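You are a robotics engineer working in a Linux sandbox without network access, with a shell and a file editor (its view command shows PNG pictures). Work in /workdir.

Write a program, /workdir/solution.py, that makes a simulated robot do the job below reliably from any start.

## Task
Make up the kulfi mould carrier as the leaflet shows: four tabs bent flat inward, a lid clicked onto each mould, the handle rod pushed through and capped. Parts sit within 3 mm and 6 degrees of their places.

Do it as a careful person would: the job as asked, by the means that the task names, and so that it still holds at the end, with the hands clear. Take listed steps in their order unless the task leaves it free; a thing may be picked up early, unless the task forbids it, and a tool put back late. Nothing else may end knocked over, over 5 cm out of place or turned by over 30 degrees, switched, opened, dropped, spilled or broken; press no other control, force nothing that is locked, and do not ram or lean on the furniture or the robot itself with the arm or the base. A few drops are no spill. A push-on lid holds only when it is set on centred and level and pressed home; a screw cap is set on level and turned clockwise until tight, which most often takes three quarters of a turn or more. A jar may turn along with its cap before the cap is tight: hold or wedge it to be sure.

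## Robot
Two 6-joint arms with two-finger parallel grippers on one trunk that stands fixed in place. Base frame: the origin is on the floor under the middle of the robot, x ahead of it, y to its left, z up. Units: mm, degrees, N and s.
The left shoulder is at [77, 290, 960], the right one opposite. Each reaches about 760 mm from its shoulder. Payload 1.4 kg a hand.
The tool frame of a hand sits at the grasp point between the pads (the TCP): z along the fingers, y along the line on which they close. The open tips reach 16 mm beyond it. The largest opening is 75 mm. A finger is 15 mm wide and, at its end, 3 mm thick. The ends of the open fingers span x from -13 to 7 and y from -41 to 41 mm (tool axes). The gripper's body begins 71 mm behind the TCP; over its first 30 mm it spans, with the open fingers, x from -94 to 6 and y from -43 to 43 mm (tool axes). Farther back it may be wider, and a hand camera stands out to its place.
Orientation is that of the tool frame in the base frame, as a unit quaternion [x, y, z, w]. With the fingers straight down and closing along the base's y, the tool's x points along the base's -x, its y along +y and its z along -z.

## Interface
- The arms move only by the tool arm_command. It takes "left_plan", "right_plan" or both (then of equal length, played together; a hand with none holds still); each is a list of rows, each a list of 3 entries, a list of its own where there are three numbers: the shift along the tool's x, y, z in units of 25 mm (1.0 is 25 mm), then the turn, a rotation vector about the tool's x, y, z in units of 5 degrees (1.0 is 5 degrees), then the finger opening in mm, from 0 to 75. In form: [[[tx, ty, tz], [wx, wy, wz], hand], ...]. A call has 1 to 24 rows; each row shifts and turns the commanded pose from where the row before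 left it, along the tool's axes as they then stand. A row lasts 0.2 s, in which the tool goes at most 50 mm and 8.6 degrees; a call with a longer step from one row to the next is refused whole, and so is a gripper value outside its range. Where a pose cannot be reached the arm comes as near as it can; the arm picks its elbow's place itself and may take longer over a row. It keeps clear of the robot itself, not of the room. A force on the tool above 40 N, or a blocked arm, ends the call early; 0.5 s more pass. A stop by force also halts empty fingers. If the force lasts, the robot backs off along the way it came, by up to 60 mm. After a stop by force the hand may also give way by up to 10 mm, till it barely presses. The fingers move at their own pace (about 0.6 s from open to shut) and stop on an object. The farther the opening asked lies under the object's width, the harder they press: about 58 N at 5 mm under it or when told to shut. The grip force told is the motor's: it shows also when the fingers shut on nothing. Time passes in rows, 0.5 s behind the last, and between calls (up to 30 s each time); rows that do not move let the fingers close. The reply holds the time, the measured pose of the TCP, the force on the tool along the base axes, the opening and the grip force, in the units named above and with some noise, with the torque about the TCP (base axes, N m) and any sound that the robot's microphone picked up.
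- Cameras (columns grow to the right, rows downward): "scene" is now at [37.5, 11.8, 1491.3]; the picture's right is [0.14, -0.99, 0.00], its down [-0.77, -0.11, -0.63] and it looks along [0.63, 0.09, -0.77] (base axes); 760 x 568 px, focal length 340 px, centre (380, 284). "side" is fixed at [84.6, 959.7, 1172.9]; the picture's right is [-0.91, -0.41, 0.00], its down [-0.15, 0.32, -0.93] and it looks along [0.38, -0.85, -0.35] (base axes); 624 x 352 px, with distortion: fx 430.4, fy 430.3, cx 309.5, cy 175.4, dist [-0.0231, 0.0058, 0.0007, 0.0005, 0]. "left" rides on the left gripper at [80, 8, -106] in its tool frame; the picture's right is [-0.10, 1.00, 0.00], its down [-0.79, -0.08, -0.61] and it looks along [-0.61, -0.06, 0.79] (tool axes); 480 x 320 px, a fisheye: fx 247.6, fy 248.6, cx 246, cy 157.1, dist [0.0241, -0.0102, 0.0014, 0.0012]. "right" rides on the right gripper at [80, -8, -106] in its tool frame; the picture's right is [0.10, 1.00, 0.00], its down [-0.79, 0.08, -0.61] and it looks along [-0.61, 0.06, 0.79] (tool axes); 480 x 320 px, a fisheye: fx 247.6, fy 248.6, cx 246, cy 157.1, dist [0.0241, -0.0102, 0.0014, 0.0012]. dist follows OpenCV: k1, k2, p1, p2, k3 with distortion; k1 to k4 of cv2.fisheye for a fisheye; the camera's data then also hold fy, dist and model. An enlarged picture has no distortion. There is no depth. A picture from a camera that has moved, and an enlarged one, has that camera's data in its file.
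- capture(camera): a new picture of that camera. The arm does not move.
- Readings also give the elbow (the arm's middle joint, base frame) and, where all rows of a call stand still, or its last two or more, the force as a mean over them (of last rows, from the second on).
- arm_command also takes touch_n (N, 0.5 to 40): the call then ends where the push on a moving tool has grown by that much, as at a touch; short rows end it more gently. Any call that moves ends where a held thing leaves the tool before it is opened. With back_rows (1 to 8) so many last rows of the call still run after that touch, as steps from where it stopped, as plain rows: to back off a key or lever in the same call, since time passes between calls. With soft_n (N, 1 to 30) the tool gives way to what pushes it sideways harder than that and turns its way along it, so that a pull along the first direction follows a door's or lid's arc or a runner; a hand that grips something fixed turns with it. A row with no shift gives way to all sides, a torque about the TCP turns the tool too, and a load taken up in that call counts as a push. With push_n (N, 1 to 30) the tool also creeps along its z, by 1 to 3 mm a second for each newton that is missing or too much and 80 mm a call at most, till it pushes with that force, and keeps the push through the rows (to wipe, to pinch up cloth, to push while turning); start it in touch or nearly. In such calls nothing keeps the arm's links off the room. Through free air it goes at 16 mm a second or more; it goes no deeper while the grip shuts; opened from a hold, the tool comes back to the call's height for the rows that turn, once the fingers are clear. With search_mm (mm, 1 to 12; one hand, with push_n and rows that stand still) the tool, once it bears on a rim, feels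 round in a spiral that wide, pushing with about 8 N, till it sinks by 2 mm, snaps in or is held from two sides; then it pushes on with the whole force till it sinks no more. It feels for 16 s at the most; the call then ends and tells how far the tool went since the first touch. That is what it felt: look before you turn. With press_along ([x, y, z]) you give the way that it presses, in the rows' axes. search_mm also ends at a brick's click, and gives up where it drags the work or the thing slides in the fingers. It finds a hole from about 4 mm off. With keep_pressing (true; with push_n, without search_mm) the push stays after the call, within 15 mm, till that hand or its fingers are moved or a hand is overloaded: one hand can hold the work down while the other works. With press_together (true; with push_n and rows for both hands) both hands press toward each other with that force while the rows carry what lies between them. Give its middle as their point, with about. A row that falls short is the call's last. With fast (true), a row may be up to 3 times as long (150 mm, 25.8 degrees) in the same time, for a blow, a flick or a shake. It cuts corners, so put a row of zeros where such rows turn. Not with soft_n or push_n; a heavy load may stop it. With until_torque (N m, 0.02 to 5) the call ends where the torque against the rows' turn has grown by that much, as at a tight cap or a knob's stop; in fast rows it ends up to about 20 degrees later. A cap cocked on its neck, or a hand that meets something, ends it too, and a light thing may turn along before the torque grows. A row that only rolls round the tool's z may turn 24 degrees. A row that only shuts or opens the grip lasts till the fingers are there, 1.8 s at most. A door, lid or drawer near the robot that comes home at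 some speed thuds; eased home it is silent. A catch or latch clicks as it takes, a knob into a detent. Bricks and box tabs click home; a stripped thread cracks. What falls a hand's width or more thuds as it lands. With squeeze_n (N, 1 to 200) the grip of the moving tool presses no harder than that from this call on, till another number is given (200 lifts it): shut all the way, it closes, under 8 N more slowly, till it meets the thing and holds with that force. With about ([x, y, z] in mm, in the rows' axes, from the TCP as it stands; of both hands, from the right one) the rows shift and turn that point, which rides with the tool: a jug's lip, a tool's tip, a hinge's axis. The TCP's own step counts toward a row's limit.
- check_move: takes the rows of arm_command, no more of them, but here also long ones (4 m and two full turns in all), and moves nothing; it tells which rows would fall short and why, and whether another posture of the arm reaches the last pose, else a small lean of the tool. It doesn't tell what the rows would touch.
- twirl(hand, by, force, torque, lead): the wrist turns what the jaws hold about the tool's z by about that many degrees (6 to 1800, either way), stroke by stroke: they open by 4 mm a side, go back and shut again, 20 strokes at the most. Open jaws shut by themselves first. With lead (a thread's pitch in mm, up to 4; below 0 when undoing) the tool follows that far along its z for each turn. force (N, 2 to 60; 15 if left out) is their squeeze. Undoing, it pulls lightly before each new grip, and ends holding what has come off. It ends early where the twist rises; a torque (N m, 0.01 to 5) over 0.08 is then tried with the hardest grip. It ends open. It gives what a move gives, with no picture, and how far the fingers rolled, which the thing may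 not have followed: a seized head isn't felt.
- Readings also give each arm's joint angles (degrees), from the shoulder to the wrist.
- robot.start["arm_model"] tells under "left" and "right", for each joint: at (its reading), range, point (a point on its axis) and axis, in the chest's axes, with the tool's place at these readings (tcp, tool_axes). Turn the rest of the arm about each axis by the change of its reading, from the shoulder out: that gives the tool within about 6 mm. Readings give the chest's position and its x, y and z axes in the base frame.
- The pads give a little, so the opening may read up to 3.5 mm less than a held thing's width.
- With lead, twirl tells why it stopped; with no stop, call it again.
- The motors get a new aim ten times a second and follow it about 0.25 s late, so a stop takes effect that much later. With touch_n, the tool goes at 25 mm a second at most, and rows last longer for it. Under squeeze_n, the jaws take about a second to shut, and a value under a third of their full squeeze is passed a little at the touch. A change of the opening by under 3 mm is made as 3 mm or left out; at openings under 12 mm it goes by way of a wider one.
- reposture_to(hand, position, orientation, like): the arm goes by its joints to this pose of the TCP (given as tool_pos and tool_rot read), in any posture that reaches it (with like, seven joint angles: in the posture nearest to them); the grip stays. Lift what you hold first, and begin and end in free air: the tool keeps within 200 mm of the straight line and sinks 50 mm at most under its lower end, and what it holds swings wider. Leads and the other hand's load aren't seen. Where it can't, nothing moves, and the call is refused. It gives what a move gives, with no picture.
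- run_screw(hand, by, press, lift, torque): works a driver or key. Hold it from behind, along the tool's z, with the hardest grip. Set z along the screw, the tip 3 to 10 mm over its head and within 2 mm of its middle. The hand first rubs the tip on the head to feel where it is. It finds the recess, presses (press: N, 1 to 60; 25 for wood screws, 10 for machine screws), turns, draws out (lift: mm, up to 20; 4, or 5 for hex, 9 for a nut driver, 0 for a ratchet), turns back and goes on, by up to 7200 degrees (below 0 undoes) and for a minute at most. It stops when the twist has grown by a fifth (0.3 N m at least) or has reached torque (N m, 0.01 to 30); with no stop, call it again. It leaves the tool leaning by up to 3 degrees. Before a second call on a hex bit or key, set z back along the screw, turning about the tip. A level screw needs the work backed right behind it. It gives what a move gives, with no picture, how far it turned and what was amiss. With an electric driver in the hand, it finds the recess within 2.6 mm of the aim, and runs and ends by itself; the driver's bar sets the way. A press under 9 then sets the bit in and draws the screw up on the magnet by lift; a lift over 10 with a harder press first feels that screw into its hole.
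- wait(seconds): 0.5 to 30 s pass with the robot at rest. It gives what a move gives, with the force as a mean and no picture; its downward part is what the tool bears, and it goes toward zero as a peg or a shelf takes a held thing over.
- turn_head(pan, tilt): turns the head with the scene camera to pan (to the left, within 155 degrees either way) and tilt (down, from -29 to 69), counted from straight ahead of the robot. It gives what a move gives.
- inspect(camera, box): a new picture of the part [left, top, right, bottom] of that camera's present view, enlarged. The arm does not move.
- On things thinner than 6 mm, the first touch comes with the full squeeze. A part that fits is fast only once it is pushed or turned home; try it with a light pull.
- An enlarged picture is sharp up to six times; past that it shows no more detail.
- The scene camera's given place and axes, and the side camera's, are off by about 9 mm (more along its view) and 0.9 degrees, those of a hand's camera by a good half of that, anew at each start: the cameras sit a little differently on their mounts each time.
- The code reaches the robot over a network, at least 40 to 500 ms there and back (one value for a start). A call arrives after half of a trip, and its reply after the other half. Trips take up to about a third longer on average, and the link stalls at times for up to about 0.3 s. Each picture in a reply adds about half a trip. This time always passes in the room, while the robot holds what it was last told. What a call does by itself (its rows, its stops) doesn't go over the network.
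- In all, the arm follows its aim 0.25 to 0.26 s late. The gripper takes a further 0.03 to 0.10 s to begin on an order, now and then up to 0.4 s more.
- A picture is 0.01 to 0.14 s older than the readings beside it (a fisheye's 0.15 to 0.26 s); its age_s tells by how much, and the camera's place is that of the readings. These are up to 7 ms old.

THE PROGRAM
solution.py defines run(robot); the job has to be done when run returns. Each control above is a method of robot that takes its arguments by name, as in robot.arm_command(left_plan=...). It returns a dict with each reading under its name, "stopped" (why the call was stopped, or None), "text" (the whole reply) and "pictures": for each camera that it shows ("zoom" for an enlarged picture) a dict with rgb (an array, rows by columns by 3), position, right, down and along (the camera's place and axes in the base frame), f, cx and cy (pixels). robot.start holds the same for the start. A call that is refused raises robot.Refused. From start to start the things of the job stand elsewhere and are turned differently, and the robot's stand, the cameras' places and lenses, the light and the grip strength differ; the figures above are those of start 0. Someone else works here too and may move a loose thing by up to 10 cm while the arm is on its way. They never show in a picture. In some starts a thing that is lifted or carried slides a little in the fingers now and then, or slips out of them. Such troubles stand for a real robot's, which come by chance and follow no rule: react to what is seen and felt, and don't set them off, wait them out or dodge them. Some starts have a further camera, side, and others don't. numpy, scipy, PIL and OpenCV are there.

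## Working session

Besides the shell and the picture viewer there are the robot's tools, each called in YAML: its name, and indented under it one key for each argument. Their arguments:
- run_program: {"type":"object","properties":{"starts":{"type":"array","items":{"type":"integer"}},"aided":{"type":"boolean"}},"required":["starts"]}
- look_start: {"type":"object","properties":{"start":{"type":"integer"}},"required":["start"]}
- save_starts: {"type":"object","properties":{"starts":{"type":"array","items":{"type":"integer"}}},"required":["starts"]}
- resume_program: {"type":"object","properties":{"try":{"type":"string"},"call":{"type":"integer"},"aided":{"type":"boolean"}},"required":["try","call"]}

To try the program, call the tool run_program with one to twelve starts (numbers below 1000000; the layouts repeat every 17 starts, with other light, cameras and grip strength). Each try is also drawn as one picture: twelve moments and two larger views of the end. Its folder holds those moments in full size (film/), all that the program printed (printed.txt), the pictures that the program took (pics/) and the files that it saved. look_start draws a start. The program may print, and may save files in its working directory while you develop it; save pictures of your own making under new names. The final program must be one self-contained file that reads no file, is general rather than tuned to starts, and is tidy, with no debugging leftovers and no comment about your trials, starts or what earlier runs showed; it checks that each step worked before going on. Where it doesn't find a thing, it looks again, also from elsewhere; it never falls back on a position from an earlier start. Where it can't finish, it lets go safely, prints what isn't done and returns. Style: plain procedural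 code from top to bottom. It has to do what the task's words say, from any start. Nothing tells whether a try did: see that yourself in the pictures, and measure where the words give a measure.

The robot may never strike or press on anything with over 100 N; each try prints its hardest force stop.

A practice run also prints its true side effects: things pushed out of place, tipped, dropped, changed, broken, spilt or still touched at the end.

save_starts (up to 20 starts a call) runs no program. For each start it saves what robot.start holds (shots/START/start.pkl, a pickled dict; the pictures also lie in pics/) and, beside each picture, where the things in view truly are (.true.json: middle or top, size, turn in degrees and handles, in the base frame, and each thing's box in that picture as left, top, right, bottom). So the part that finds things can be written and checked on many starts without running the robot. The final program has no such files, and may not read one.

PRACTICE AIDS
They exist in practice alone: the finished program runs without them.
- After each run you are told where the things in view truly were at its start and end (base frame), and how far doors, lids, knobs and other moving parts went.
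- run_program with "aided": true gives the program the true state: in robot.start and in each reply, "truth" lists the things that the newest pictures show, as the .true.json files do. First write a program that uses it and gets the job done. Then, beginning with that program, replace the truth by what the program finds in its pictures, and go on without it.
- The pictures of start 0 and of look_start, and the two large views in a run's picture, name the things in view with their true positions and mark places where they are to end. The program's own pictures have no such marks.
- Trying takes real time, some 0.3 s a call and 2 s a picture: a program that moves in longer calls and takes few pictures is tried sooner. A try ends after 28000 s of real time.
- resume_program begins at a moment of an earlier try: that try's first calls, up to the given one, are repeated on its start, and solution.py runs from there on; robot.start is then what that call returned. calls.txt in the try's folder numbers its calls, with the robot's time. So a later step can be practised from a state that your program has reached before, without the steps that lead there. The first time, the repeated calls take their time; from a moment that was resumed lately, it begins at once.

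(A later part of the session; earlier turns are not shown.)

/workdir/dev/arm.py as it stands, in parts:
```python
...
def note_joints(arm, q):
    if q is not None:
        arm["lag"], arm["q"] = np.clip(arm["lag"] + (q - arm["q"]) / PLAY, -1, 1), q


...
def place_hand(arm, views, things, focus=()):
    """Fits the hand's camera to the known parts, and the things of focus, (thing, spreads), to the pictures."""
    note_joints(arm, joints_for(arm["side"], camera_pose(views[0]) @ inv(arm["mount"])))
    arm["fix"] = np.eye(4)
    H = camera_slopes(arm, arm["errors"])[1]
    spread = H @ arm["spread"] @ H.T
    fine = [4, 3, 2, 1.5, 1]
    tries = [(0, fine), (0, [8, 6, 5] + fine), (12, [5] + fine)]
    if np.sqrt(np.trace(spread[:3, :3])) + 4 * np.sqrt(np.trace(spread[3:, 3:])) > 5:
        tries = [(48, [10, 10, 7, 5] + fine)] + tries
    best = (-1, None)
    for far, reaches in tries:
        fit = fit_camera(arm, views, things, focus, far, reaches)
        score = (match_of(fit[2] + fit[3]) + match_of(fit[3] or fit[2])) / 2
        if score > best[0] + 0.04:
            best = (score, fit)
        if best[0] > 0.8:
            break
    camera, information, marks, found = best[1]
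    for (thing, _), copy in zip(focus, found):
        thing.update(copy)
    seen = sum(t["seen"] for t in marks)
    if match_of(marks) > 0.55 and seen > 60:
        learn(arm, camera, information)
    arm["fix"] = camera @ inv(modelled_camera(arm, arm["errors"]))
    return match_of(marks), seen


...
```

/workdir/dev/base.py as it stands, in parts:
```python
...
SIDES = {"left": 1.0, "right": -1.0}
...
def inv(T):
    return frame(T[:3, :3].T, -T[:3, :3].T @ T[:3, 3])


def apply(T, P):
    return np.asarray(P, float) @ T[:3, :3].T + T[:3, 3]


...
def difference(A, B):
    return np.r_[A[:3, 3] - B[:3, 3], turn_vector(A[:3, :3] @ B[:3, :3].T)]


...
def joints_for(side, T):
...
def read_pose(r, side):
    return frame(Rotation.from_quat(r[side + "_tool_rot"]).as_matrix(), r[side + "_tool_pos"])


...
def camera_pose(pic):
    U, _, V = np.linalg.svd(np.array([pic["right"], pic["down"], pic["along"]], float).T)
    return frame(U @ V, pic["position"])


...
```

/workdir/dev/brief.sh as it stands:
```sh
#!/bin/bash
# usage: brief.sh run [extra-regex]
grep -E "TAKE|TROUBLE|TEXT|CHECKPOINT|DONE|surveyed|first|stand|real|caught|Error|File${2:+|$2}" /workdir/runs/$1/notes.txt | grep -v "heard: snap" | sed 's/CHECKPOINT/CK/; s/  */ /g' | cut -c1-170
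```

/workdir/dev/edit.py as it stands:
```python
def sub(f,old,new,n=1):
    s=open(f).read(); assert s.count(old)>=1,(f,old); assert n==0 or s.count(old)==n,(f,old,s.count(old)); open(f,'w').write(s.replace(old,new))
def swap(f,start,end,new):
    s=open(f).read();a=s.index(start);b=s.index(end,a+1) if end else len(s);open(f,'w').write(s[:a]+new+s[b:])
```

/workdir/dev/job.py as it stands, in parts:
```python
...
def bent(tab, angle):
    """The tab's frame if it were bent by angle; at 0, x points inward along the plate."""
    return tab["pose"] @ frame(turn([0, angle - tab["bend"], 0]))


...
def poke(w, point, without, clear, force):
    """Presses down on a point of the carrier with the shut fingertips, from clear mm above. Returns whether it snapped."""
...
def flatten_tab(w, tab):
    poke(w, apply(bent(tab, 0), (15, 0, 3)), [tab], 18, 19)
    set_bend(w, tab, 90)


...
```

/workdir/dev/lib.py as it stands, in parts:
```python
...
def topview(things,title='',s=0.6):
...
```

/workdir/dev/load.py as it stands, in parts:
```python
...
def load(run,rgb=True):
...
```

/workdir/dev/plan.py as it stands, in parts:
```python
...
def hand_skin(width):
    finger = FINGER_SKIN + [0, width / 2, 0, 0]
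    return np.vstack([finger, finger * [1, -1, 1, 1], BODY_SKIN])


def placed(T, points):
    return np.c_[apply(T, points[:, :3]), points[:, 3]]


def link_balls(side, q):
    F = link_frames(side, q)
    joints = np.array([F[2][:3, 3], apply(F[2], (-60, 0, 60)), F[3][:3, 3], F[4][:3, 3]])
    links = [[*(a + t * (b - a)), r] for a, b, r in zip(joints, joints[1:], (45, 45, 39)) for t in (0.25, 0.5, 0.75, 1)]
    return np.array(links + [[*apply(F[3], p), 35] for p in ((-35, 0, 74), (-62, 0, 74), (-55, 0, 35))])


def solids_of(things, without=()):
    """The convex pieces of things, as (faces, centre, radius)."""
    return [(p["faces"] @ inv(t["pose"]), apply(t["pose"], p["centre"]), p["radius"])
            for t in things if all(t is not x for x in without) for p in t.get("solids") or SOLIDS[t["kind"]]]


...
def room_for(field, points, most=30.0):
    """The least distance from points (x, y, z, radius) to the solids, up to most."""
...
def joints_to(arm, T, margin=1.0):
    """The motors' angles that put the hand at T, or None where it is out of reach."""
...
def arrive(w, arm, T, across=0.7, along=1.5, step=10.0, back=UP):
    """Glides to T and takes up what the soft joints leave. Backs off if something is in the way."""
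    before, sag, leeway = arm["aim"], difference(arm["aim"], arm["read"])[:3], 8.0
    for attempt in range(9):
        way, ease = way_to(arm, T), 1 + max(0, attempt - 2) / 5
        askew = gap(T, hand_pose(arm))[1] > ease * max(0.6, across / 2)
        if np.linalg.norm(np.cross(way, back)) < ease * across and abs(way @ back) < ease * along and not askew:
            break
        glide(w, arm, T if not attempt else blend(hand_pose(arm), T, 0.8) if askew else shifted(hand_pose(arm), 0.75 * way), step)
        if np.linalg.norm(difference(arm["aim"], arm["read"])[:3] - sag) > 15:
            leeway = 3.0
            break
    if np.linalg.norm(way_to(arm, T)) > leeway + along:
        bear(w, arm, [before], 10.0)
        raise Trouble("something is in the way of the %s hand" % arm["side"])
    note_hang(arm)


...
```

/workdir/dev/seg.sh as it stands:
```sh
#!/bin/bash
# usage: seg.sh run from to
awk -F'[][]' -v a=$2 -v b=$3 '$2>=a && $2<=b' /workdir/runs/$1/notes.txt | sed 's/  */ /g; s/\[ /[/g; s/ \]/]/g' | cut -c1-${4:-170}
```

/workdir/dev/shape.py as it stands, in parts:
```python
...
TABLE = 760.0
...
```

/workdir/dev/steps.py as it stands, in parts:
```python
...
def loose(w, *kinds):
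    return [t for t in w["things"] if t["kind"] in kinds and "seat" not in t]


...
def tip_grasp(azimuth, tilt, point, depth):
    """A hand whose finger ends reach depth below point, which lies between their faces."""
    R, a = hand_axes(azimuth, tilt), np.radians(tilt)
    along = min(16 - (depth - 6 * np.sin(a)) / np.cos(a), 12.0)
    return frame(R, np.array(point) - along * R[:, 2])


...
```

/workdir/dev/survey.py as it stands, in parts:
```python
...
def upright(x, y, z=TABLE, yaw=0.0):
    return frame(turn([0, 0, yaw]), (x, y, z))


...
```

```bash
cd /workdir/dev; ./seg.sh 027_start21 280 300; echo; ./seg.sh 027_start23 410 432; echo;  ./seg.sh 027_start23 500 512; echo; ./seg.sh 027_start33 432 450
```

```text
[280] look r 0.66/58 [-1.1 -0.24 -1.46 0.02 0.15 -0.06] | mould 1.00/40 [3.3 -0.01 -0. -0. 0. -0.]
[290] load mould 0.77 [-0.65 0.22 -1.42 0.03 -0.1 0.]
[290] look r 0.52/137 [0.23 -1.41 -3.17 -0.45 0.11 -0.17] | plate 0.94/127 [1.58 0.74 0.21 0.02 -0. -0.15]
[292] TROUBLE something is in the way of the right hand ['wrapped', 'set_moulds', 'set_mould', 'enter', 'arrive']
[295] load mould 0.74 [-0.04 0.37 -0.42 0.33 0.68 -0.03]
[295] look r 0.88/58 [-0.43 -0.64 1.47 -0.03 -0.14 0.05]
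[299] set down [1.09 1.51 1.05 0.17 -0.17 0.15]

[410] load lid 0.91 [2.34 0.26 3.59 -0.1 -2.06 -0.01]
[410] look l 0.97/162 [0.14 0.02 -0.23 0.02 -0.03 -0.] | plate 0.81/58 [-1.28 2.2 0.02 0. 0. 0.45]
[416] bear in [-0.64 2.6 -6.14]
[418] felt round [-0.86 2.86 -6.38]
[420] load lid 0.83 [0.54 0.07 -0.65 -0.06 -1.83 -0.01]
[420] look l 0.94/157 [0.36 0.23 -0.11 -0. -0.02 0.07] | plate 0.86/35 [1.05 -1.52 0.02 0. 0. -0.24]
[426] bear in [-3.1 2.45 -6.18]
[428] felt round [-2.86 3.05 -6.02]
[430] load lid 0.89 [-0.39 0.09 0.5 -0.05 0.48 0.]
[430] look l 0.93/158 [0.12 -0.1 0.21 -0.03 -0.01 0.] | plate 0.58/43 [0.06 -0.37 -0. 0. 0. -0.18]

[502] load lid 0.74 [0.35 0.07 0.83 0.02 0.57 -0.]
[502] look r 0.80/210 [0.31 -0.03 -0.82 -0.24 -0.06 0.08] | plate 0.90/170 [-1.8 -0.08 0.16 0. -0. -0.01]
[507] bear in [0.59 -0.06 -0.65]
[508] TEXT right hand out of reach, approached as far as the arm can: row 9 (row 9: the arm would meet the robot's body; short by 7.0 mm and 1.0 degrees)
[508] TEXT heard: snap
[508] TEXT stopped in row 10 (right hand): the arm was blocked; the commanded pose is now the measured one
[508] lid pressed True [2.02 3.17 1.15 0.89 -0.36 -0.07]

[433] load lid 0.95 [0.71 0.24 -0.47 0.11 -0.4 0.]
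[433] look r 0.99/89 [-0.21 0.35 -0.77 0.04 0.05 0.1] | plate 0.87/137 [0.61 -1.41 0.17 -0.01 -0. 0.27]
[438] bear in [-4.4 -6.7 -6.49]
[440] felt round [-4.45 -7.03 -6.43]
[442] load lid 0.90 [0.2 0.22 -0.23 -0.02 -0.02 -0.]
[442] look r 0.99/85 [-0.11 -0.2 -0.77 -0.02 0.03 0.03] | plate 0.85/137 [0.43 1.45 0.13 -0.01 0. 0.03]
[447] bear in [-0.68 -0.72 0.39]
[448] TEXT heard: snap
[448] lid pressed True [-0.76 -1.14 -1.43 0.1 0.07 -0.13]
```

```bash
cd /workdir/dev; cat rows.py last.py; python rows.py 027_start21 right 288 294; python rows.py 027_start23 left 410 418;  python rows.py 027_start33 right 433 440; python rows.py 027_start23 right 503 509 q
```

```text
from lib import *
L=load(sys.argv[1],False);side=sys.argv[2]
for x in L[int(sys.argv[3]):int(sys.argv[4])+1]:
    if x[1]=='arm_command' and side+'_plan' in x[2]:
        pl=x[2][side+'_plan'];R=read_pose(x[3],side)[:3,:3]
        print(x[0],len(pl),(R@np.sum([r[0] for r in pl],0)*25).round(1),x[3][side+'_tool_pos'],x[3][side+'_force'],x[3][side+'_width'],read_joints(x[3],side) if len(sys.argv)>5 else '')
    else: print(x[0],x[1])
import sys; sys.path.insert(0,'/workdir/dev')
from load import *
# usage: last.py run cols scale i j k...  (indices into the list of pictures; or from:to by call number)
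L=load(sys.argv[1]);P=pics(L);S=[]
for a in sys.argv[4:]:
    if ':' in a: lo,hi=a.split(':');S+=[p for p in P if int(lo)<=p['n']<=int(hi or 9999)]
    else: S.append(P[int(a)])
grid([p['rgb'] for p in S],'/workdir/dev/a.png',int(sys.argv[2]),float(sys.argv[3]),[p['n'] for p in S])
288 5 [ 0.7 -0.8 39.9] [619.4, -89.9, 868.0] [11.3, 3.7, -0.5] 38.3 
289 11 [-220.   113.7   35.9] [419.9, 51.3, 897.4] [-0.3, -0.6, -1.0] 38.3 
290 capture
291 4 [7.6 9.6 3.4] [433.2, 65.8, 913.9] [0.1, -0.5, -0.1] 38.3 
292 3 [-7.7 -9.7 -2.6] [425.3, 56.4, 906.2] [-0.4, -0.4, -0.5] 38.3 
293 wait
294 11 [ 170.7 -178.   -34.4] [620.3, -88.3, 875.6] [-3.7, -1.0, -0.6] 38.3 
410 capture
411 5 [ -5.3   3.1 -22.8] [442.7, 157.2, 881.1] [-1.0, 0.0, 0.1] 44.6 
412 2 [-0.4  0.  -2.5] [443.1, 157.4, 878.7] [0.3, 0.7, 0.4] 44.6 
413 2 [-0.4  0.6 -0.7] [442.2, 158.4, 877.5] [6.3, -2.5, 0.1] 44.6 
414 3 [ 0.2 -1.1 -4.7] [442.3, 157.2, 873.2] [-0.6, 0.0, 1.4] 44.6 
415 3 [ 0.  -0.1 -4.5] [442.3, 156.8, 870.5] [-1.0, 1.3, 0.7] 44.6 
416 4 [ -4.    1.6 -12.2] [443.1, 154.5, 869.2] [-3.6, 2.9, 5.8] 44.6 
417 20 [ 1.6 -0.4  6.8] [442.2, 155.7, 870.0] [-3.1, 0.9, 2.2] 44.6 
418 3 [-1.6  0.3 -6.8] [443.3, 154.4, 869.5] [0.6, -0.2, 5.7] 44.6 
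433 capture
434 4 [ -1.    0.6 -16.9] [412.6, 36.5, 881.6] [3.2, 2.9, 0.0] 43.4 
435 2 [-0.4 -0.2 -1.9] [412.0, 36.7, 879.2] [0.5, 0.7, 0.5] 43.4 
436 3 [-0.1 -0.3 -5.4] [411.3, 36.7, 873.6] [-5.7, -6.1, -0.5] 43.4 
437 3 [ 1.1 -0.6 -3.8] [414.8, 39.0, 872.6] [1.9, 1.8, 2.1] 43.4 
438 5 [ -5.6  -4.7 -16.6] [416.0, 42.8, 870.7] [1.1, 0.1, 4.4] 43.4 
439 20 [1.9 1.8 8.7] [414.5, 39.2, 871.6] [-2.7, -2.5, 1.9] 43.4 
440 3 [-1.9 -1.7 -8.7] [416.4, 42.5, 870.6] [2.3, 1.9, 4.4] 43.4 
503 5 [ -1.8   3.  -21.4] [361.6, 111.4, 885.8] [-0.9, -0.2, 0.6] 44.6 [ 58.4  27.8 102.8   4.  110.5  24.3]
504 2 [-0.1 -1.9 -1.7] [360.8, 108.9, 882.0] [-1.0, -2.0, 1.0] 44.6 [ 58.4  27.8 103.5   3.5 110.7  24.6]
505 3 [ 0.4  0.4 -3. ] [361.2, 110.0, 880.6] [-0.3, -1.3, 1.0] 44.6 [ 58.4  28.1 103.6   3.  110.7  24.7]
506 3 [ 0.1 -0.7 -5.6] [361.7, 110.4, 875.8] [0.3, -0.5, 0.0] 44.6 [ 58.4  28.5 104.3   1.4 110.8  24.7]
507 6 [ -6.8  -9.2 -21.3] [360.5, 109.8, 869.5] [-0.1, -2.0, 3.3] 44.6 [ 58.4  29.2 104.6   0.9 110.6  24.5]
508 22 [-3.1 -3.6 10.6] [362.3, 112.6, 870.3] [-0.7, 0.6, 0.6] 44.6 [ 58.4  29.3 104.9  -0.6 110.6  24.8]
509 2 [ 1.8  0.6 -1.2] [361.7, 111.4, 868.8] [-0.1, -1.3, 1.3] 44.6 [ 58.3  29.4 104.9  -0.1 110.3  24.8]
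```

```bash
cd /workdir/dev; cat > t43.py <<'E'
from lib import *
L=load('027_start21',False)
for x in L[288:294]:
    r=x[3];print(x[0],x[1],r['time'],r.get('right_tool_pos'),r.get('right_force'),r.get('right_joint angles'))
pl=L[289][2]['right_plan']
for row in pl: print((np.array(row[0])*25).round(1),(np.array(row[1])*5).round(1))
print(L[289][3]['text'][:1500])
E
python t43.py; python last.py 027_start21 3 0.9 289:296
```

```text
288 arm_command 558.3 [619.4, -89.9, 868.0] [11.3, 3.7, -0.5] [20.4, 58.0, 0.0, 48.0, 39.1, 89.3, -0.2]
289 arm_command 561.5 [419.9, 51.3, 897.4] [-0.3, -0.6, -1.0] [45.0, 31.8, 0.0, 86.7, 27.1, 93.7, 5.4]Traceback (most recent call last):
  File "/workdir/dev/t43.py", line 4, in <module>
    r=x[3];print(x[0],x[1],r['time'],r.get('right_tool_pos'),r.get('right_force'),r.get('right_joint angles'))
                           ~^^^^^^^^
KeyError: 'time'
```

View /workdir/dev/a.png

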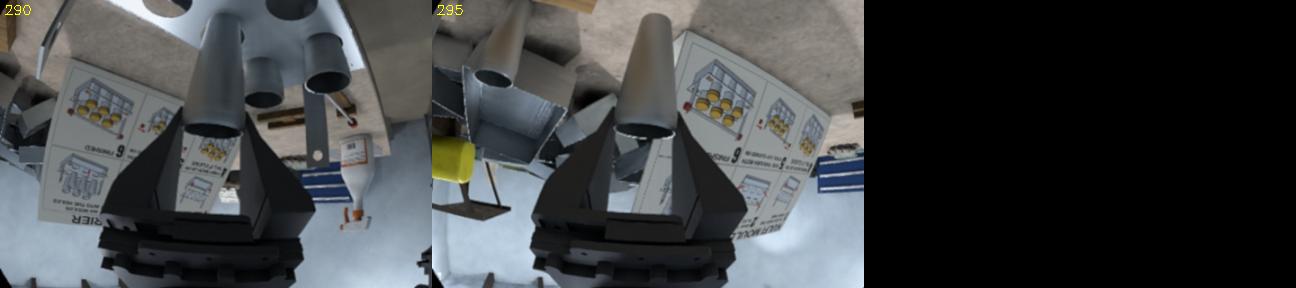

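```bash
cd /workdir/dev; cat > t43.py <<'E'
from lib import *
np.set_printoptions(precision=1,suppress=True,linewidth=150)
for run in ('027_start21','027_start23','027_start33','027_start30'):
    L=load(run,False)
    mount={s:inv(read_pose(L[0][3],s))@camera_pose(L[0][3]['pictures'][s]) for s in SIDES}
    out=[]
    for a,b in zip(L,L[1:]):
        if a[1]=='arm_command' and b[1]=='capture' and b[2]['camera'] in SIDES:
            s=b[2]['camera'];P=camera_pose(b[3]['pictures'][s])@inv(mount[s])
            d=difference(P,read_pose(a[3],s));out.append((np.linalg.norm(d[:3]),a[0],len(a[2].get(s+'_plan',[])),d))
    out.sort(key=lambda o:-o[0])
    print(run,len(out),np.array([o[0] for o in out[:14]]))
    for o in out[:3]: print('  ',o[1:])
L=load('027_start21',False)
for row in L[289][2]['right_plan']: print((np.array(row[0])*25).round(1),(np.array(row[1])*5).round(1))
print(L[290][3]['pictures']['right'].get('age_s'), L[290][3]['text'][:300])
E
python t43.py
```

```text
027_start21 56 [4.7 4.6 2.9 1.8 1.7 1.7 1.7 1.7 1.5 1.4 1.3 1.3 1.2 1.2]
   (279, 14, array([-1.5,  0.7, -4.4, -0.2,  0.5, -0. ]))
   (44, 21, array([-2.2, -2.2, -3.3, -0.6,  0.4, -0. ]))
   (289, 11, array([-1.4, -1.4, -2.2, -0.2,  0.3,  0. ]))
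027_start23 53 [2.3 2.1 2.1 1.9 1.8 1.7 1.6 1.5 1.4 1.3 1.3 1.2 1.2 1.2]
   (517, 15, array([ 1.7, -1.5,  0.7,  0.1,  0. , -0. ]))
   (429, 8, array([ 0.2,  2.1,  0. , -0.1, -0.1,  0.2]))
   (154, 11, array([ 2. ,  0.8,  0.1,  0.1, -0.1, -0.1]))
027_start33 54 [2.  1.7 1.5 1.4 1.3 1.2 1.2 1.1 1.1 1.1 1.  1.  1.  0.9]
   (19, 13, array([-1.5,  1. , -0.9, -0.1,  0.1,  0.2]))
   (100, 7, array([-1.6,  0.5, -0.5,  0. ,  0.1,  0.1]))
   (222, 12, array([-1.2,  0.9,  0. ,  0.1,  0. ,  0.2]))
027_start30 46 [1.3 1.2 1.2 1.1 1.1 1.1 1.  0.9 0.9 0.8 0.8 0.8 0.8 0.7]
   (191, 3, array([ 1. ,  0.8,  0.1,  0.1, -0. , -0.1]))
   (141, 7, array([-0.7,  1. , -0.2,  0. ,  0.1, -0.1]))
   (28, 7, array([ 1.1, -0.3,  0.3,  0. ,  0. , -0.1]))
[-16.2   0.7 -20.8] [-0.1  0.4 -0. ]
[-12.1   0.7 -23. ] [-0.1  0.4 -0. ]
[ 2.  16.  -1.5] [-0.6 -0.1 -0.9]
[ 4.2 24.3 -2.8] [-0.9 -0.1 -1.4]
[ 7.2 29.8 -4.1] [-1.2 -0.2 -1.8]
[10.5 32.6 -5.4] [-1.3 -0.2 -2. ]
[13.5 32.7 -6.4] [-1.4 -0.2 -2.1]
[15.4 30.3 -6.9] [-1.4 -0.2 -2. ]
[15.7 26.  -6.7] [-1.2 -0.2 -1.8]
[13.7 20.  -5.7] [-1.  -0.2 -1.4]
[ 9.5 12.7 -3.9] [-0.7 -0.1 -0.9]
0.183 taken
```

```bash
cd /workdir/dev; ./seg.sh 027_start21 208 227; python rows.py 027_start21 left 208 226;  grep -h -A0 "felt round" ../runs/02[5-7]*/notes.txt | sed 's/  */ /g'; grep -h "pressed \[" ../runs/02[5-7]*/notes.txt | sed 's/  */ /g' | cut -c1-60
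```

```text
[208] head | plate 0.94/312 [0.29 -0.6 -0.46 -0.04 0.01 -0.05]
[208] tab seen [0.04 0.01 0.05 0.13 0.25 0.51 0.59]
[208] tab seen [0.43 0.74 0.27 0.13 -0.02 -0.05 -0.06]
[208] tab seen [0.01 0.03 0.11 0.2 0.38 0.48 0.58]
[208] tab seen [0. 0.03 0.1 0.15 0.27 0.41 0.49]
[208] poke left 8.8 [0. -0. -1.] [-0.97 0.26 -0.]
[211] look l 0.89/312 [0.29 -0.28 -0.2 -0.11 -0.03 0.04] | plate 0.92/236 [0.38 0.3 0.05 0.01 -0.01 -0.03]
[215] TEXT stopped in row 6 (left hand): the force on the tool passed its limit at 40 N (the readings are from after the stop); the commanded pose is now the measured one
[215] pressed [1.12 -7.11 -0.97 -1.34 -0.02 -0.09] [1.2 -0.6 0.7] False
[218] head | plate 0.94/312 [1.96 5.05 -0.39 -0.02 -0. 0.46]
[218] tab seen [0.02 0.02 0.15 0.41 0.66 0.61 0.37]
[218] poke left 8.8 [0. -0. -1.] [-0.97 0.26 -0.]
[220] look l 0.89/322 [0.48 -0.19 -0.52 -0.08 -0.06 0.04] | plate 0.92/235 [0.3 -0.12 0.11 0. -0.01 0.04]
[224] pressed [-0.05 -0.04 -1.22 -0.06 -0.13 -0.13] [-1.9 1.6 0.8] False
[227] head | plate 0.95/312 [-0.19 0.13 -0.3 -0. -0.02 -0.04]
[227] tab seen [0.02 0. 0.04 0.07 0.17 0.34 0.47]
208 inspect
209 2 [0. 0. 0.] [192.0, 536.4, 1009.7] [0.7, 1.6, 0.6] 0.0 
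210 22 [ -51.2 -508.  -145.7] [435.6, 148.0, 876.1] [7.0, -2.1, 0.3] 0.0 
211 capture
212 4 [ -3.   -0.9 -27.4] [432.3, 148.7, 850.2] [-0.4, 1.4, 1.1] 0.0 
213 2 [ 0.1 -1.3 -1.1] [431.6, 147.4, 848.3] [-1.1, 0.8, 1.2] 0.0 
214 6 [  1.2   0.2 -17.7] [432.8, 146.9, 843.4] [3.8, -1.3, 6.5] 0.0 
215 22 [-0.5  0.4 -3.8] [433.4, 139.5, 829.8] [1.2, -0.6, 0.7] 0.0 
216 5 [-2.2  4.6 44.5] [430.8, 146.9, 867.2] [0.9, -0.2, -1.2] 0.0 
217 23 [-503.   120.6  129.1] [188.7, 535.2, 1012.3] [1.7, 0.9, -0.3] 0.0 
218 inspect
219 22 [ -44.3 -501.4 -153.2] [435.9, 154.2, 873.4] [4.8, -1.2, 1.3] 0.0 
220 capture
221 4 [ -2.2  -2.1 -24.7] [433.9, 153.8, 849.9] [0.2, 1.4, 1.3] 0.0 
222 2 [-0.1 -1.3 -0.9] [433.8, 152.4, 847.3] [1.4, -0.6, 0.4] 0.0 
223 6 [  0.4   0.7 -16.7] [434.1, 152.5, 834.6] [-0.7, 0.5, 1.2] 0.0 
224 22 [-0.4  0.5 -3.8] [433.5, 151.8, 829.3] [-1.9, 1.6, 0.8] 0.0 
225 6 [ 0.4 -0.5 48.8] [432.5, 152.8, 871.4] [1.4, -1.1, -0.8] 0.0 
226 22 [-499.4  113.8  125.8] [188.8, 534.0, 1012.6] [2.0, 1.1, 1.7] 0.0 
[471] felt round [-0.27 -0.7 -2.4 ]
--
[394] felt round [ 0.99 0.68 -0.11]
--
[418] felt round [-0.86 2.86 -6.38]
--
[428] felt round [-2.86 3.05 -6.02]
--
[440] felt round [-4.45 -7.03 -6.43]
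[142] pressed [ 0.01 -2.81 -1.24 -0.91 0.09 0.1 ] [-0.7 -1.3
[165] pressed [ 1.38 -2.15 -1. -0.94 -0.22 0.26] [-1.3 -1.1 
[188] pressed [-0.1 2.74 -1.66 0.44 0.1 0.16] [0.3 0.2 0.5] 
[212] pressed [ 0.28 1.77 -1.53 0.68 0.43 -0.21] [ 3. -0.5 2
[100] pressed [ 0.5 -2.11 -0.97 -0.6 0.24 -0.09] [-1.3 0. 2.
[119] pressed [ 1.63 -4.01 -1.09 -1.12 0.03 0.11] [ 1.5 -1.2
[139] pressed [ 0.92 3.87 -1.09 1.02 -0.3 0.13] [0.4 1.9 0.7
[163] pressed [ 0.24 2.57 -1.31 0.64 -0.16 -0.26] [-2.7 1.9 
[136] pressed [ 0.5 -3.78 -1.09 -0.45 -0.18 0.03] [ 2.2 -1.1
[153] pressed [ 1.14 -2.88 -2.39 -0.64 -0.23 0.31] [ 1. -1.2
[179] pressed [ 0.99 3.85 -0.93 1.24 -0.14 -0.1 ] [-1.6 -0.5
[204] pressed [ 0.85 3.9 0.3 0.85 -0.24 -0.02] [0.2 1.2 1.4]
[215] pressed [ 1.12 -7.11 -0.97 -1.34 -0.02 -0.09] [ 1.2 -0
[224] pressed [-0.05 -0.04 -1.22 -0.06 -0.13 -0.13] [-1.9 1.
[119] pressed [-0.97 -1.11 -0.61 -0.47 0.54 -0.15] [-2.1 0.7
[136] pressed [-0.94 -3.49 -0.86 -1.2 0.1 -0.03] [ 1.4 -1.1 
[162] pressed [-1.47 1.45 -0.45 -0.02 0.72 -0.26] [-0.3 0.4 
[190] pressed [ 0.88 2.02 -1.11 0.75 -0.39 0.01] [ 4. -1.5 1
[148] pressed [ 0.82 -3.86 -0.51 -0.84 0.01 -0.14] [ 0. -2.3
[172] pressed [ 2. -4.53 -0.46 -0.87 -0.22 0.17] [-2.4 0.3 2
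[197] pressed [ 1.1 3.41 -0.8 0.72 0.17 -0.1 ] [0.1 0.8 1.9]
[220] pressed [-0.66 -0.43 -1.11 -0.01 0.2 0.08] [0.5 1.1 1.
[104] pressed [ 1.43 3.66 1.81 0.6 -0.38 -0.27] [3.9 3. 3.8]
[130] pressed [ 0.31 1.79 0.05 0.49 -0.12 0.21] [0.3 0.7 1.9
[154] pressed [ 1.63 -1.62 -1.84 -0.7 -0.5 0.08] [-1.8 0.1 1
[178] pressed [ 0.41 -3.26 -1.35 -0.45 -0.27 -0.38] [ 0.7 -1
[187] pressed [ 1.67 -1.51 -1.71 -0.13 -0.28 0.1 ] [-5.9 1.3
[196] pressed [ 1.46 -1.67 -1.37 -0.34 -0.46 0.27] [-0.1 0. 
[204] pressed [ 2.02 -0.78 -0.71 -0.04 -0.28 -0.06] [ 4.4 -2
```

```bash
cd /workdir/dev; python - <<'E'
from edit import *
sub('job.py','''    poke(w, apply(bent(tab, 0), (15, 0, 3)), [tab], 18, 19)''','''    under_tip = np.clip(22 * np.sin(np.radians(tab["bend"])) - 3.5, 9, 15)
    poke(w, apply(bent(tab, 0), (under_tip, 0, 3)), [tab], 18, 19)''')
sub('plan.py','''        if np.linalg.norm(difference(arm["aim"], arm["read"])[:3] - sag) > 15:
''','''        push = difference(arm["aim"], arm["read"])[:3] - sag
        if np.linalg.norm(push) > 15 and push @ (arm["aim"] - before)[:3, 3] > 0:
''')
sub('arm.py','''    note_joints(arm, joints_for(arm["side"], camera_pose(views[0]) @ inv(arm["mount"])))
    arm["fix"] = np.eye(4)''','''    arm["read"], arm["fix"] = camera_pose(views[0]) @ inv(arm["mount"]), np.eye(4)
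    note_joints(arm, joints_for(arm["side"], arm["read"]))''')
E
./brief.sh 027_start30 | tail -32 | cut -c1-140; ls ../runs/027_start30/*.pkl | head -30
```

```text
[526] TROUBLE no way to move a lid to the carrier ['wrapped', 'press_lids', 'next_carry', 'carry_aside']
[531] surveyed {}
[532] CK surveyagain 917.50_213.0_188.2
[532] TROUBLE no way to move a lid to the carrier ['wrapped', 'press_lids', 'next_carry', 'carry_aside']
[537] surveyed {}
[538] CK surveyagain 923.10_213.0_188.2
[538] TROUBLE no way to move a lid to the carrier ['wrapped', 'press_lids', 'next_carry', 'carry_aside']
[543] surveyed {}
[544] CK surveyagain 928.50_213.0_188.2
[544] TROUBLE no way to move a lid to the carrier ['wrapped', 'press_lids', 'next_carry', 'carry_aside']
[549] surveyed {}
[550] CK surveyagain 933.80_212.9_188.1
[550] TROUBLE no way to move a lid to the carrier ['wrapped', 'press_lids', 'next_carry', 'carry_aside']
[555] surveyed {}
[556] CK surveyagain 939.10_212.9_188.1
[556] TROUBLE no way to move a lid to the carrier ['wrapped', 'press_lids', 'next_carry', 'carry_aside']
[561] surveyed {}
[562] CK surveyagain 944.70_212.9_188.1
[562] TROUBLE no way to move a lid to the carrier ['wrapped', 'press_lids', 'next_carry', 'carry_aside']
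[567] surveyed {}
[568] CK surveyagain 950.00_212.9_188.1
[568] TROUBLE no way to move a lid to the carrier ['wrapped', 'press_lids', 'next_carry', 'carry_aside']
[573] surveyed {}
[574] CK surveyagain 955.60_212.9_188.1
[574] TROUBLE no way to move a lid to the carrier ['wrapped', 'press_lids', 'next_carry', 'carry_aside']
[579] surveyed {}
[580] CK surveyagain 960.90_212.9_188.1
[580] TROUBLE no way to move a lid to the carrier ['wrapped', 'press_lids', 'next_carry', 'carry_aside']
[585] surveyed {}
[586] CK surveyagain 966.50_212.9_188.0
[586] TROUBLE no way to move a lid to the carrier ['wrapped', 'press_lids', 'next_carry', 'carry_aside']
[587] real 1683.5904948711395 ['lids clicked on (5 of 6)', 'rod through the eyes (0 of 1)', 'cap clicked on (0 of 1)']
../runs/027_start30/ck_fitplate_226.60_399.7_189.6.pkl
../runs/027_start30/ck_getready_71.40_212.2_192.7.pkl
../runs/027_start30/ck_placepan_188.10_407.4_189.7.pkl
../runs/027_start30/ck_setmoulds_697.60_213.0_189.1.pkl
../runs/027_start30/ck_surveyagain_440.30_213.2_190.7.pkl
../runs/027_start30/ck_surveyagain_890.80_213.0_188.4.pkl
../runs/027_start30/ck_surveyagain_896.00_213.0_188.4.pkl
../runs/027_start30/ck_surveyagain_901.40_213.0_188.3.pkl
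../runs/027_start30/ck_surveyagain_906.90_213.0_188.3.pkl
../runs/027_start30/ck_surveyagain_912.30_213.0_188.3.pkl
../runs/027_start30/ck_surveyagain_917.50_213.0_188.2.pkl
../runs/027_start30/ck_surveyagain_923.10_213.0_188.2.pkl
../runs/027_start30/ck_surveyagain_928.50_213.0_188.2.pkl
../runs/027_start30/ck_surveyagain_933.80_212.9_188.1.pkl
../runs/027_start30/ck_surveyagain_939.10_212.9_188.1.pkl
../runs/027_start30/ck_surveyagain_944.70_212.9_188.1.pkl
../runs/027_start30/ck_surveyagain_950.00_212.9_188.1.pkl
../runs/027_start30/ck_surveyagain_955.60_212.9_188.1.pkl
../runs/027_start30/ck_surveyagain_960.90_212.9_188.1.pkl
../runs/027_start30/ck_surveyagain_966.50_212.9_188.0.pkl
../runs/027_start30/heads.pkl
../runs/027_start30/log.pkl
../runs/027_start30/looks.pkl
```

```bash
cd /workdir/dev; cat > t44.py <<'E'
from lib import *
np.set_printoptions(precision=1,suppress=True,linewidth=150)
w=pickle.load(open('/workdir/runs/027_start30/ck_surveyagain_890.80_213.0_188.4.pkl','rb'))
lid=loose(w,'lid')[0];print(lid['pose'][:3,3],[ (t['kind'],t['pose'][:3,3]) for t in w['things'] if t['kind'] in('leaflet','block','cradle','plate')])
arm=w['arms']['left'];arm['fix']=np.eye(4);print(arm['errors'][:12])
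field=solids_of(w['things'],[lid])
for t in (46,48,50,52,54,56):
    G=tip_grasp(0,t,(0,0,8),6.5)
    for a in (-30,-24,-18,-12,-6):
        T=upright(*lid['pose'][:3,3],a)@G
        q=joints_to(arm,T,-20)
        P=placed(T,hand_skin(60))
        print(t,a,q,'table %.1f'%((P[:,2]-P[:,3])[hand_skin(60)[:,2]<-25].min()-TABLE),'room %.1f'%room_for(field,P), None if q is None else room_for(field,link_balls('left',q)))
from PIL import Image
Image.fromarray(topview(w['things'],'13')).save('a.png')
E
python t44.py
```

```text
[707.9  98.5 760. ] [('block', array([584.1, -59.5, 760. ])), ('leaflet', array([639.5, 358.2, 760. ])), ('cradle', array([406. , 588.6, 760. ])), ('plate', array([394.7,  95. , 811.7]))]
[-7.4 11.5 -0.7  0.2 -0.3  0.4 -0.1  0.1 -0.1 -0.6  1.1  3.8]
46 -30 None table 7.6 room -21.2 None
46 -24 None table 7.6 room -17.9 None
46 -18 None table 7.6 room -14.6 None
46 -12 None table 7.6 room -9.5 None
46 -6 None table 7.6 room -4.3 None
48 -30 [ 16.1  88.5  14.5  30.7  78.1 -13.4] table 2.3 room -21.8 30.0
48 -24 [17.2 83.2 25.4 24.4 83.3 -8.6] table 2.3 room -17.7 30.0
48 -18 [18.2 82.3 27.3 23.2 88.5 -3.8] table 2.3 room -14.4 30.0
48 -12 [19.3 83.1 25.7 24.2 93.8  0.9] table 2.3 room -9.2 30.0
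48 -6 [20.3 87.1 17.2 29.3 98.9  5.7] table 2.3 room -4.0 30.0
50 -30 [ 16.   80.2  32.6  18.8  77.7 -13.1] table -2.9 room -22.4 30.0
50 -24 [17.1 78.6 36.  16.3 83.1 -8.4] table -2.9 room -18.1 30.0
50 -18 [18.2 78.1 37.1 15.5 88.5 -3.8] table -2.9 room -14.5 30.0
50 -12 [19.3 78.6 36.1 16.3 94.   0.8] table -2.9 room -8.9 30.0
50 -6 [20.4 80.1 32.9 18.6 99.4  5.4] table -2.9 room -3.7 30.0
52 -30 [ 15.9  77.2  40.2  12.3  77.3 -12.7] table -8.2 room -23.0 30.0
52 -24 [17.  76.  42.8 10.2 82.9 -8.2] table -8.2 room -18.5 30.0
52 -18 [18.2 75.6 43.6  9.5 88.5 -3.8] table -8.2 room -14.3 30.0
52 -12 [19.4 75.9 42.9 10.1 94.2  0.6] table -8.2 room -8.7 30.0
52 -6 [20.6 77.1 40.4 12.2 99.8  5.1] table -8.2 room -3.5 30.0
54 -30 [ 15.8  75.2  45.8   6.7  76.9 -12.4] table -13.5 room -23.6 30.0
54 -24 [17.  74.1 48.   4.8 82.7 -8.1] table -13.5 room -19.0 30.0
54 -18 [18.2 73.8 48.8  4.1 88.5 -3.8] table -13.5 room -14.2 30.0
54 -12 [19.5 74.1 48.1  4.7 94.4  0.5] table -13.5 room -8.6 30.0
54 -6 [ 20.7  75.   46.    6.6 100.2   4.8] table -13.5 room -3.3 30.0
56 -30 [ 15.6  73.7  50.4   1.6  76.5 -12.1] table -18.7 room -24.1 30.0
56 -24 [16.9 72.8 52.4 -0.2 82.5 -7.9] table -18.7 room -19.4 30.0
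56 -18 [18.2 72.5 53.1 -0.8 88.5 -3.8] table -18.7 room -14.3 30.0
56 -12 [19.5 72.7 52.5 -0.3 94.6  0.3] table -18.7 room -8.6 30.0
56 -6 [ 20.8  73.6  50.5   1.5 100.6   4.5] table -18.7 room -3.3 30.0
```

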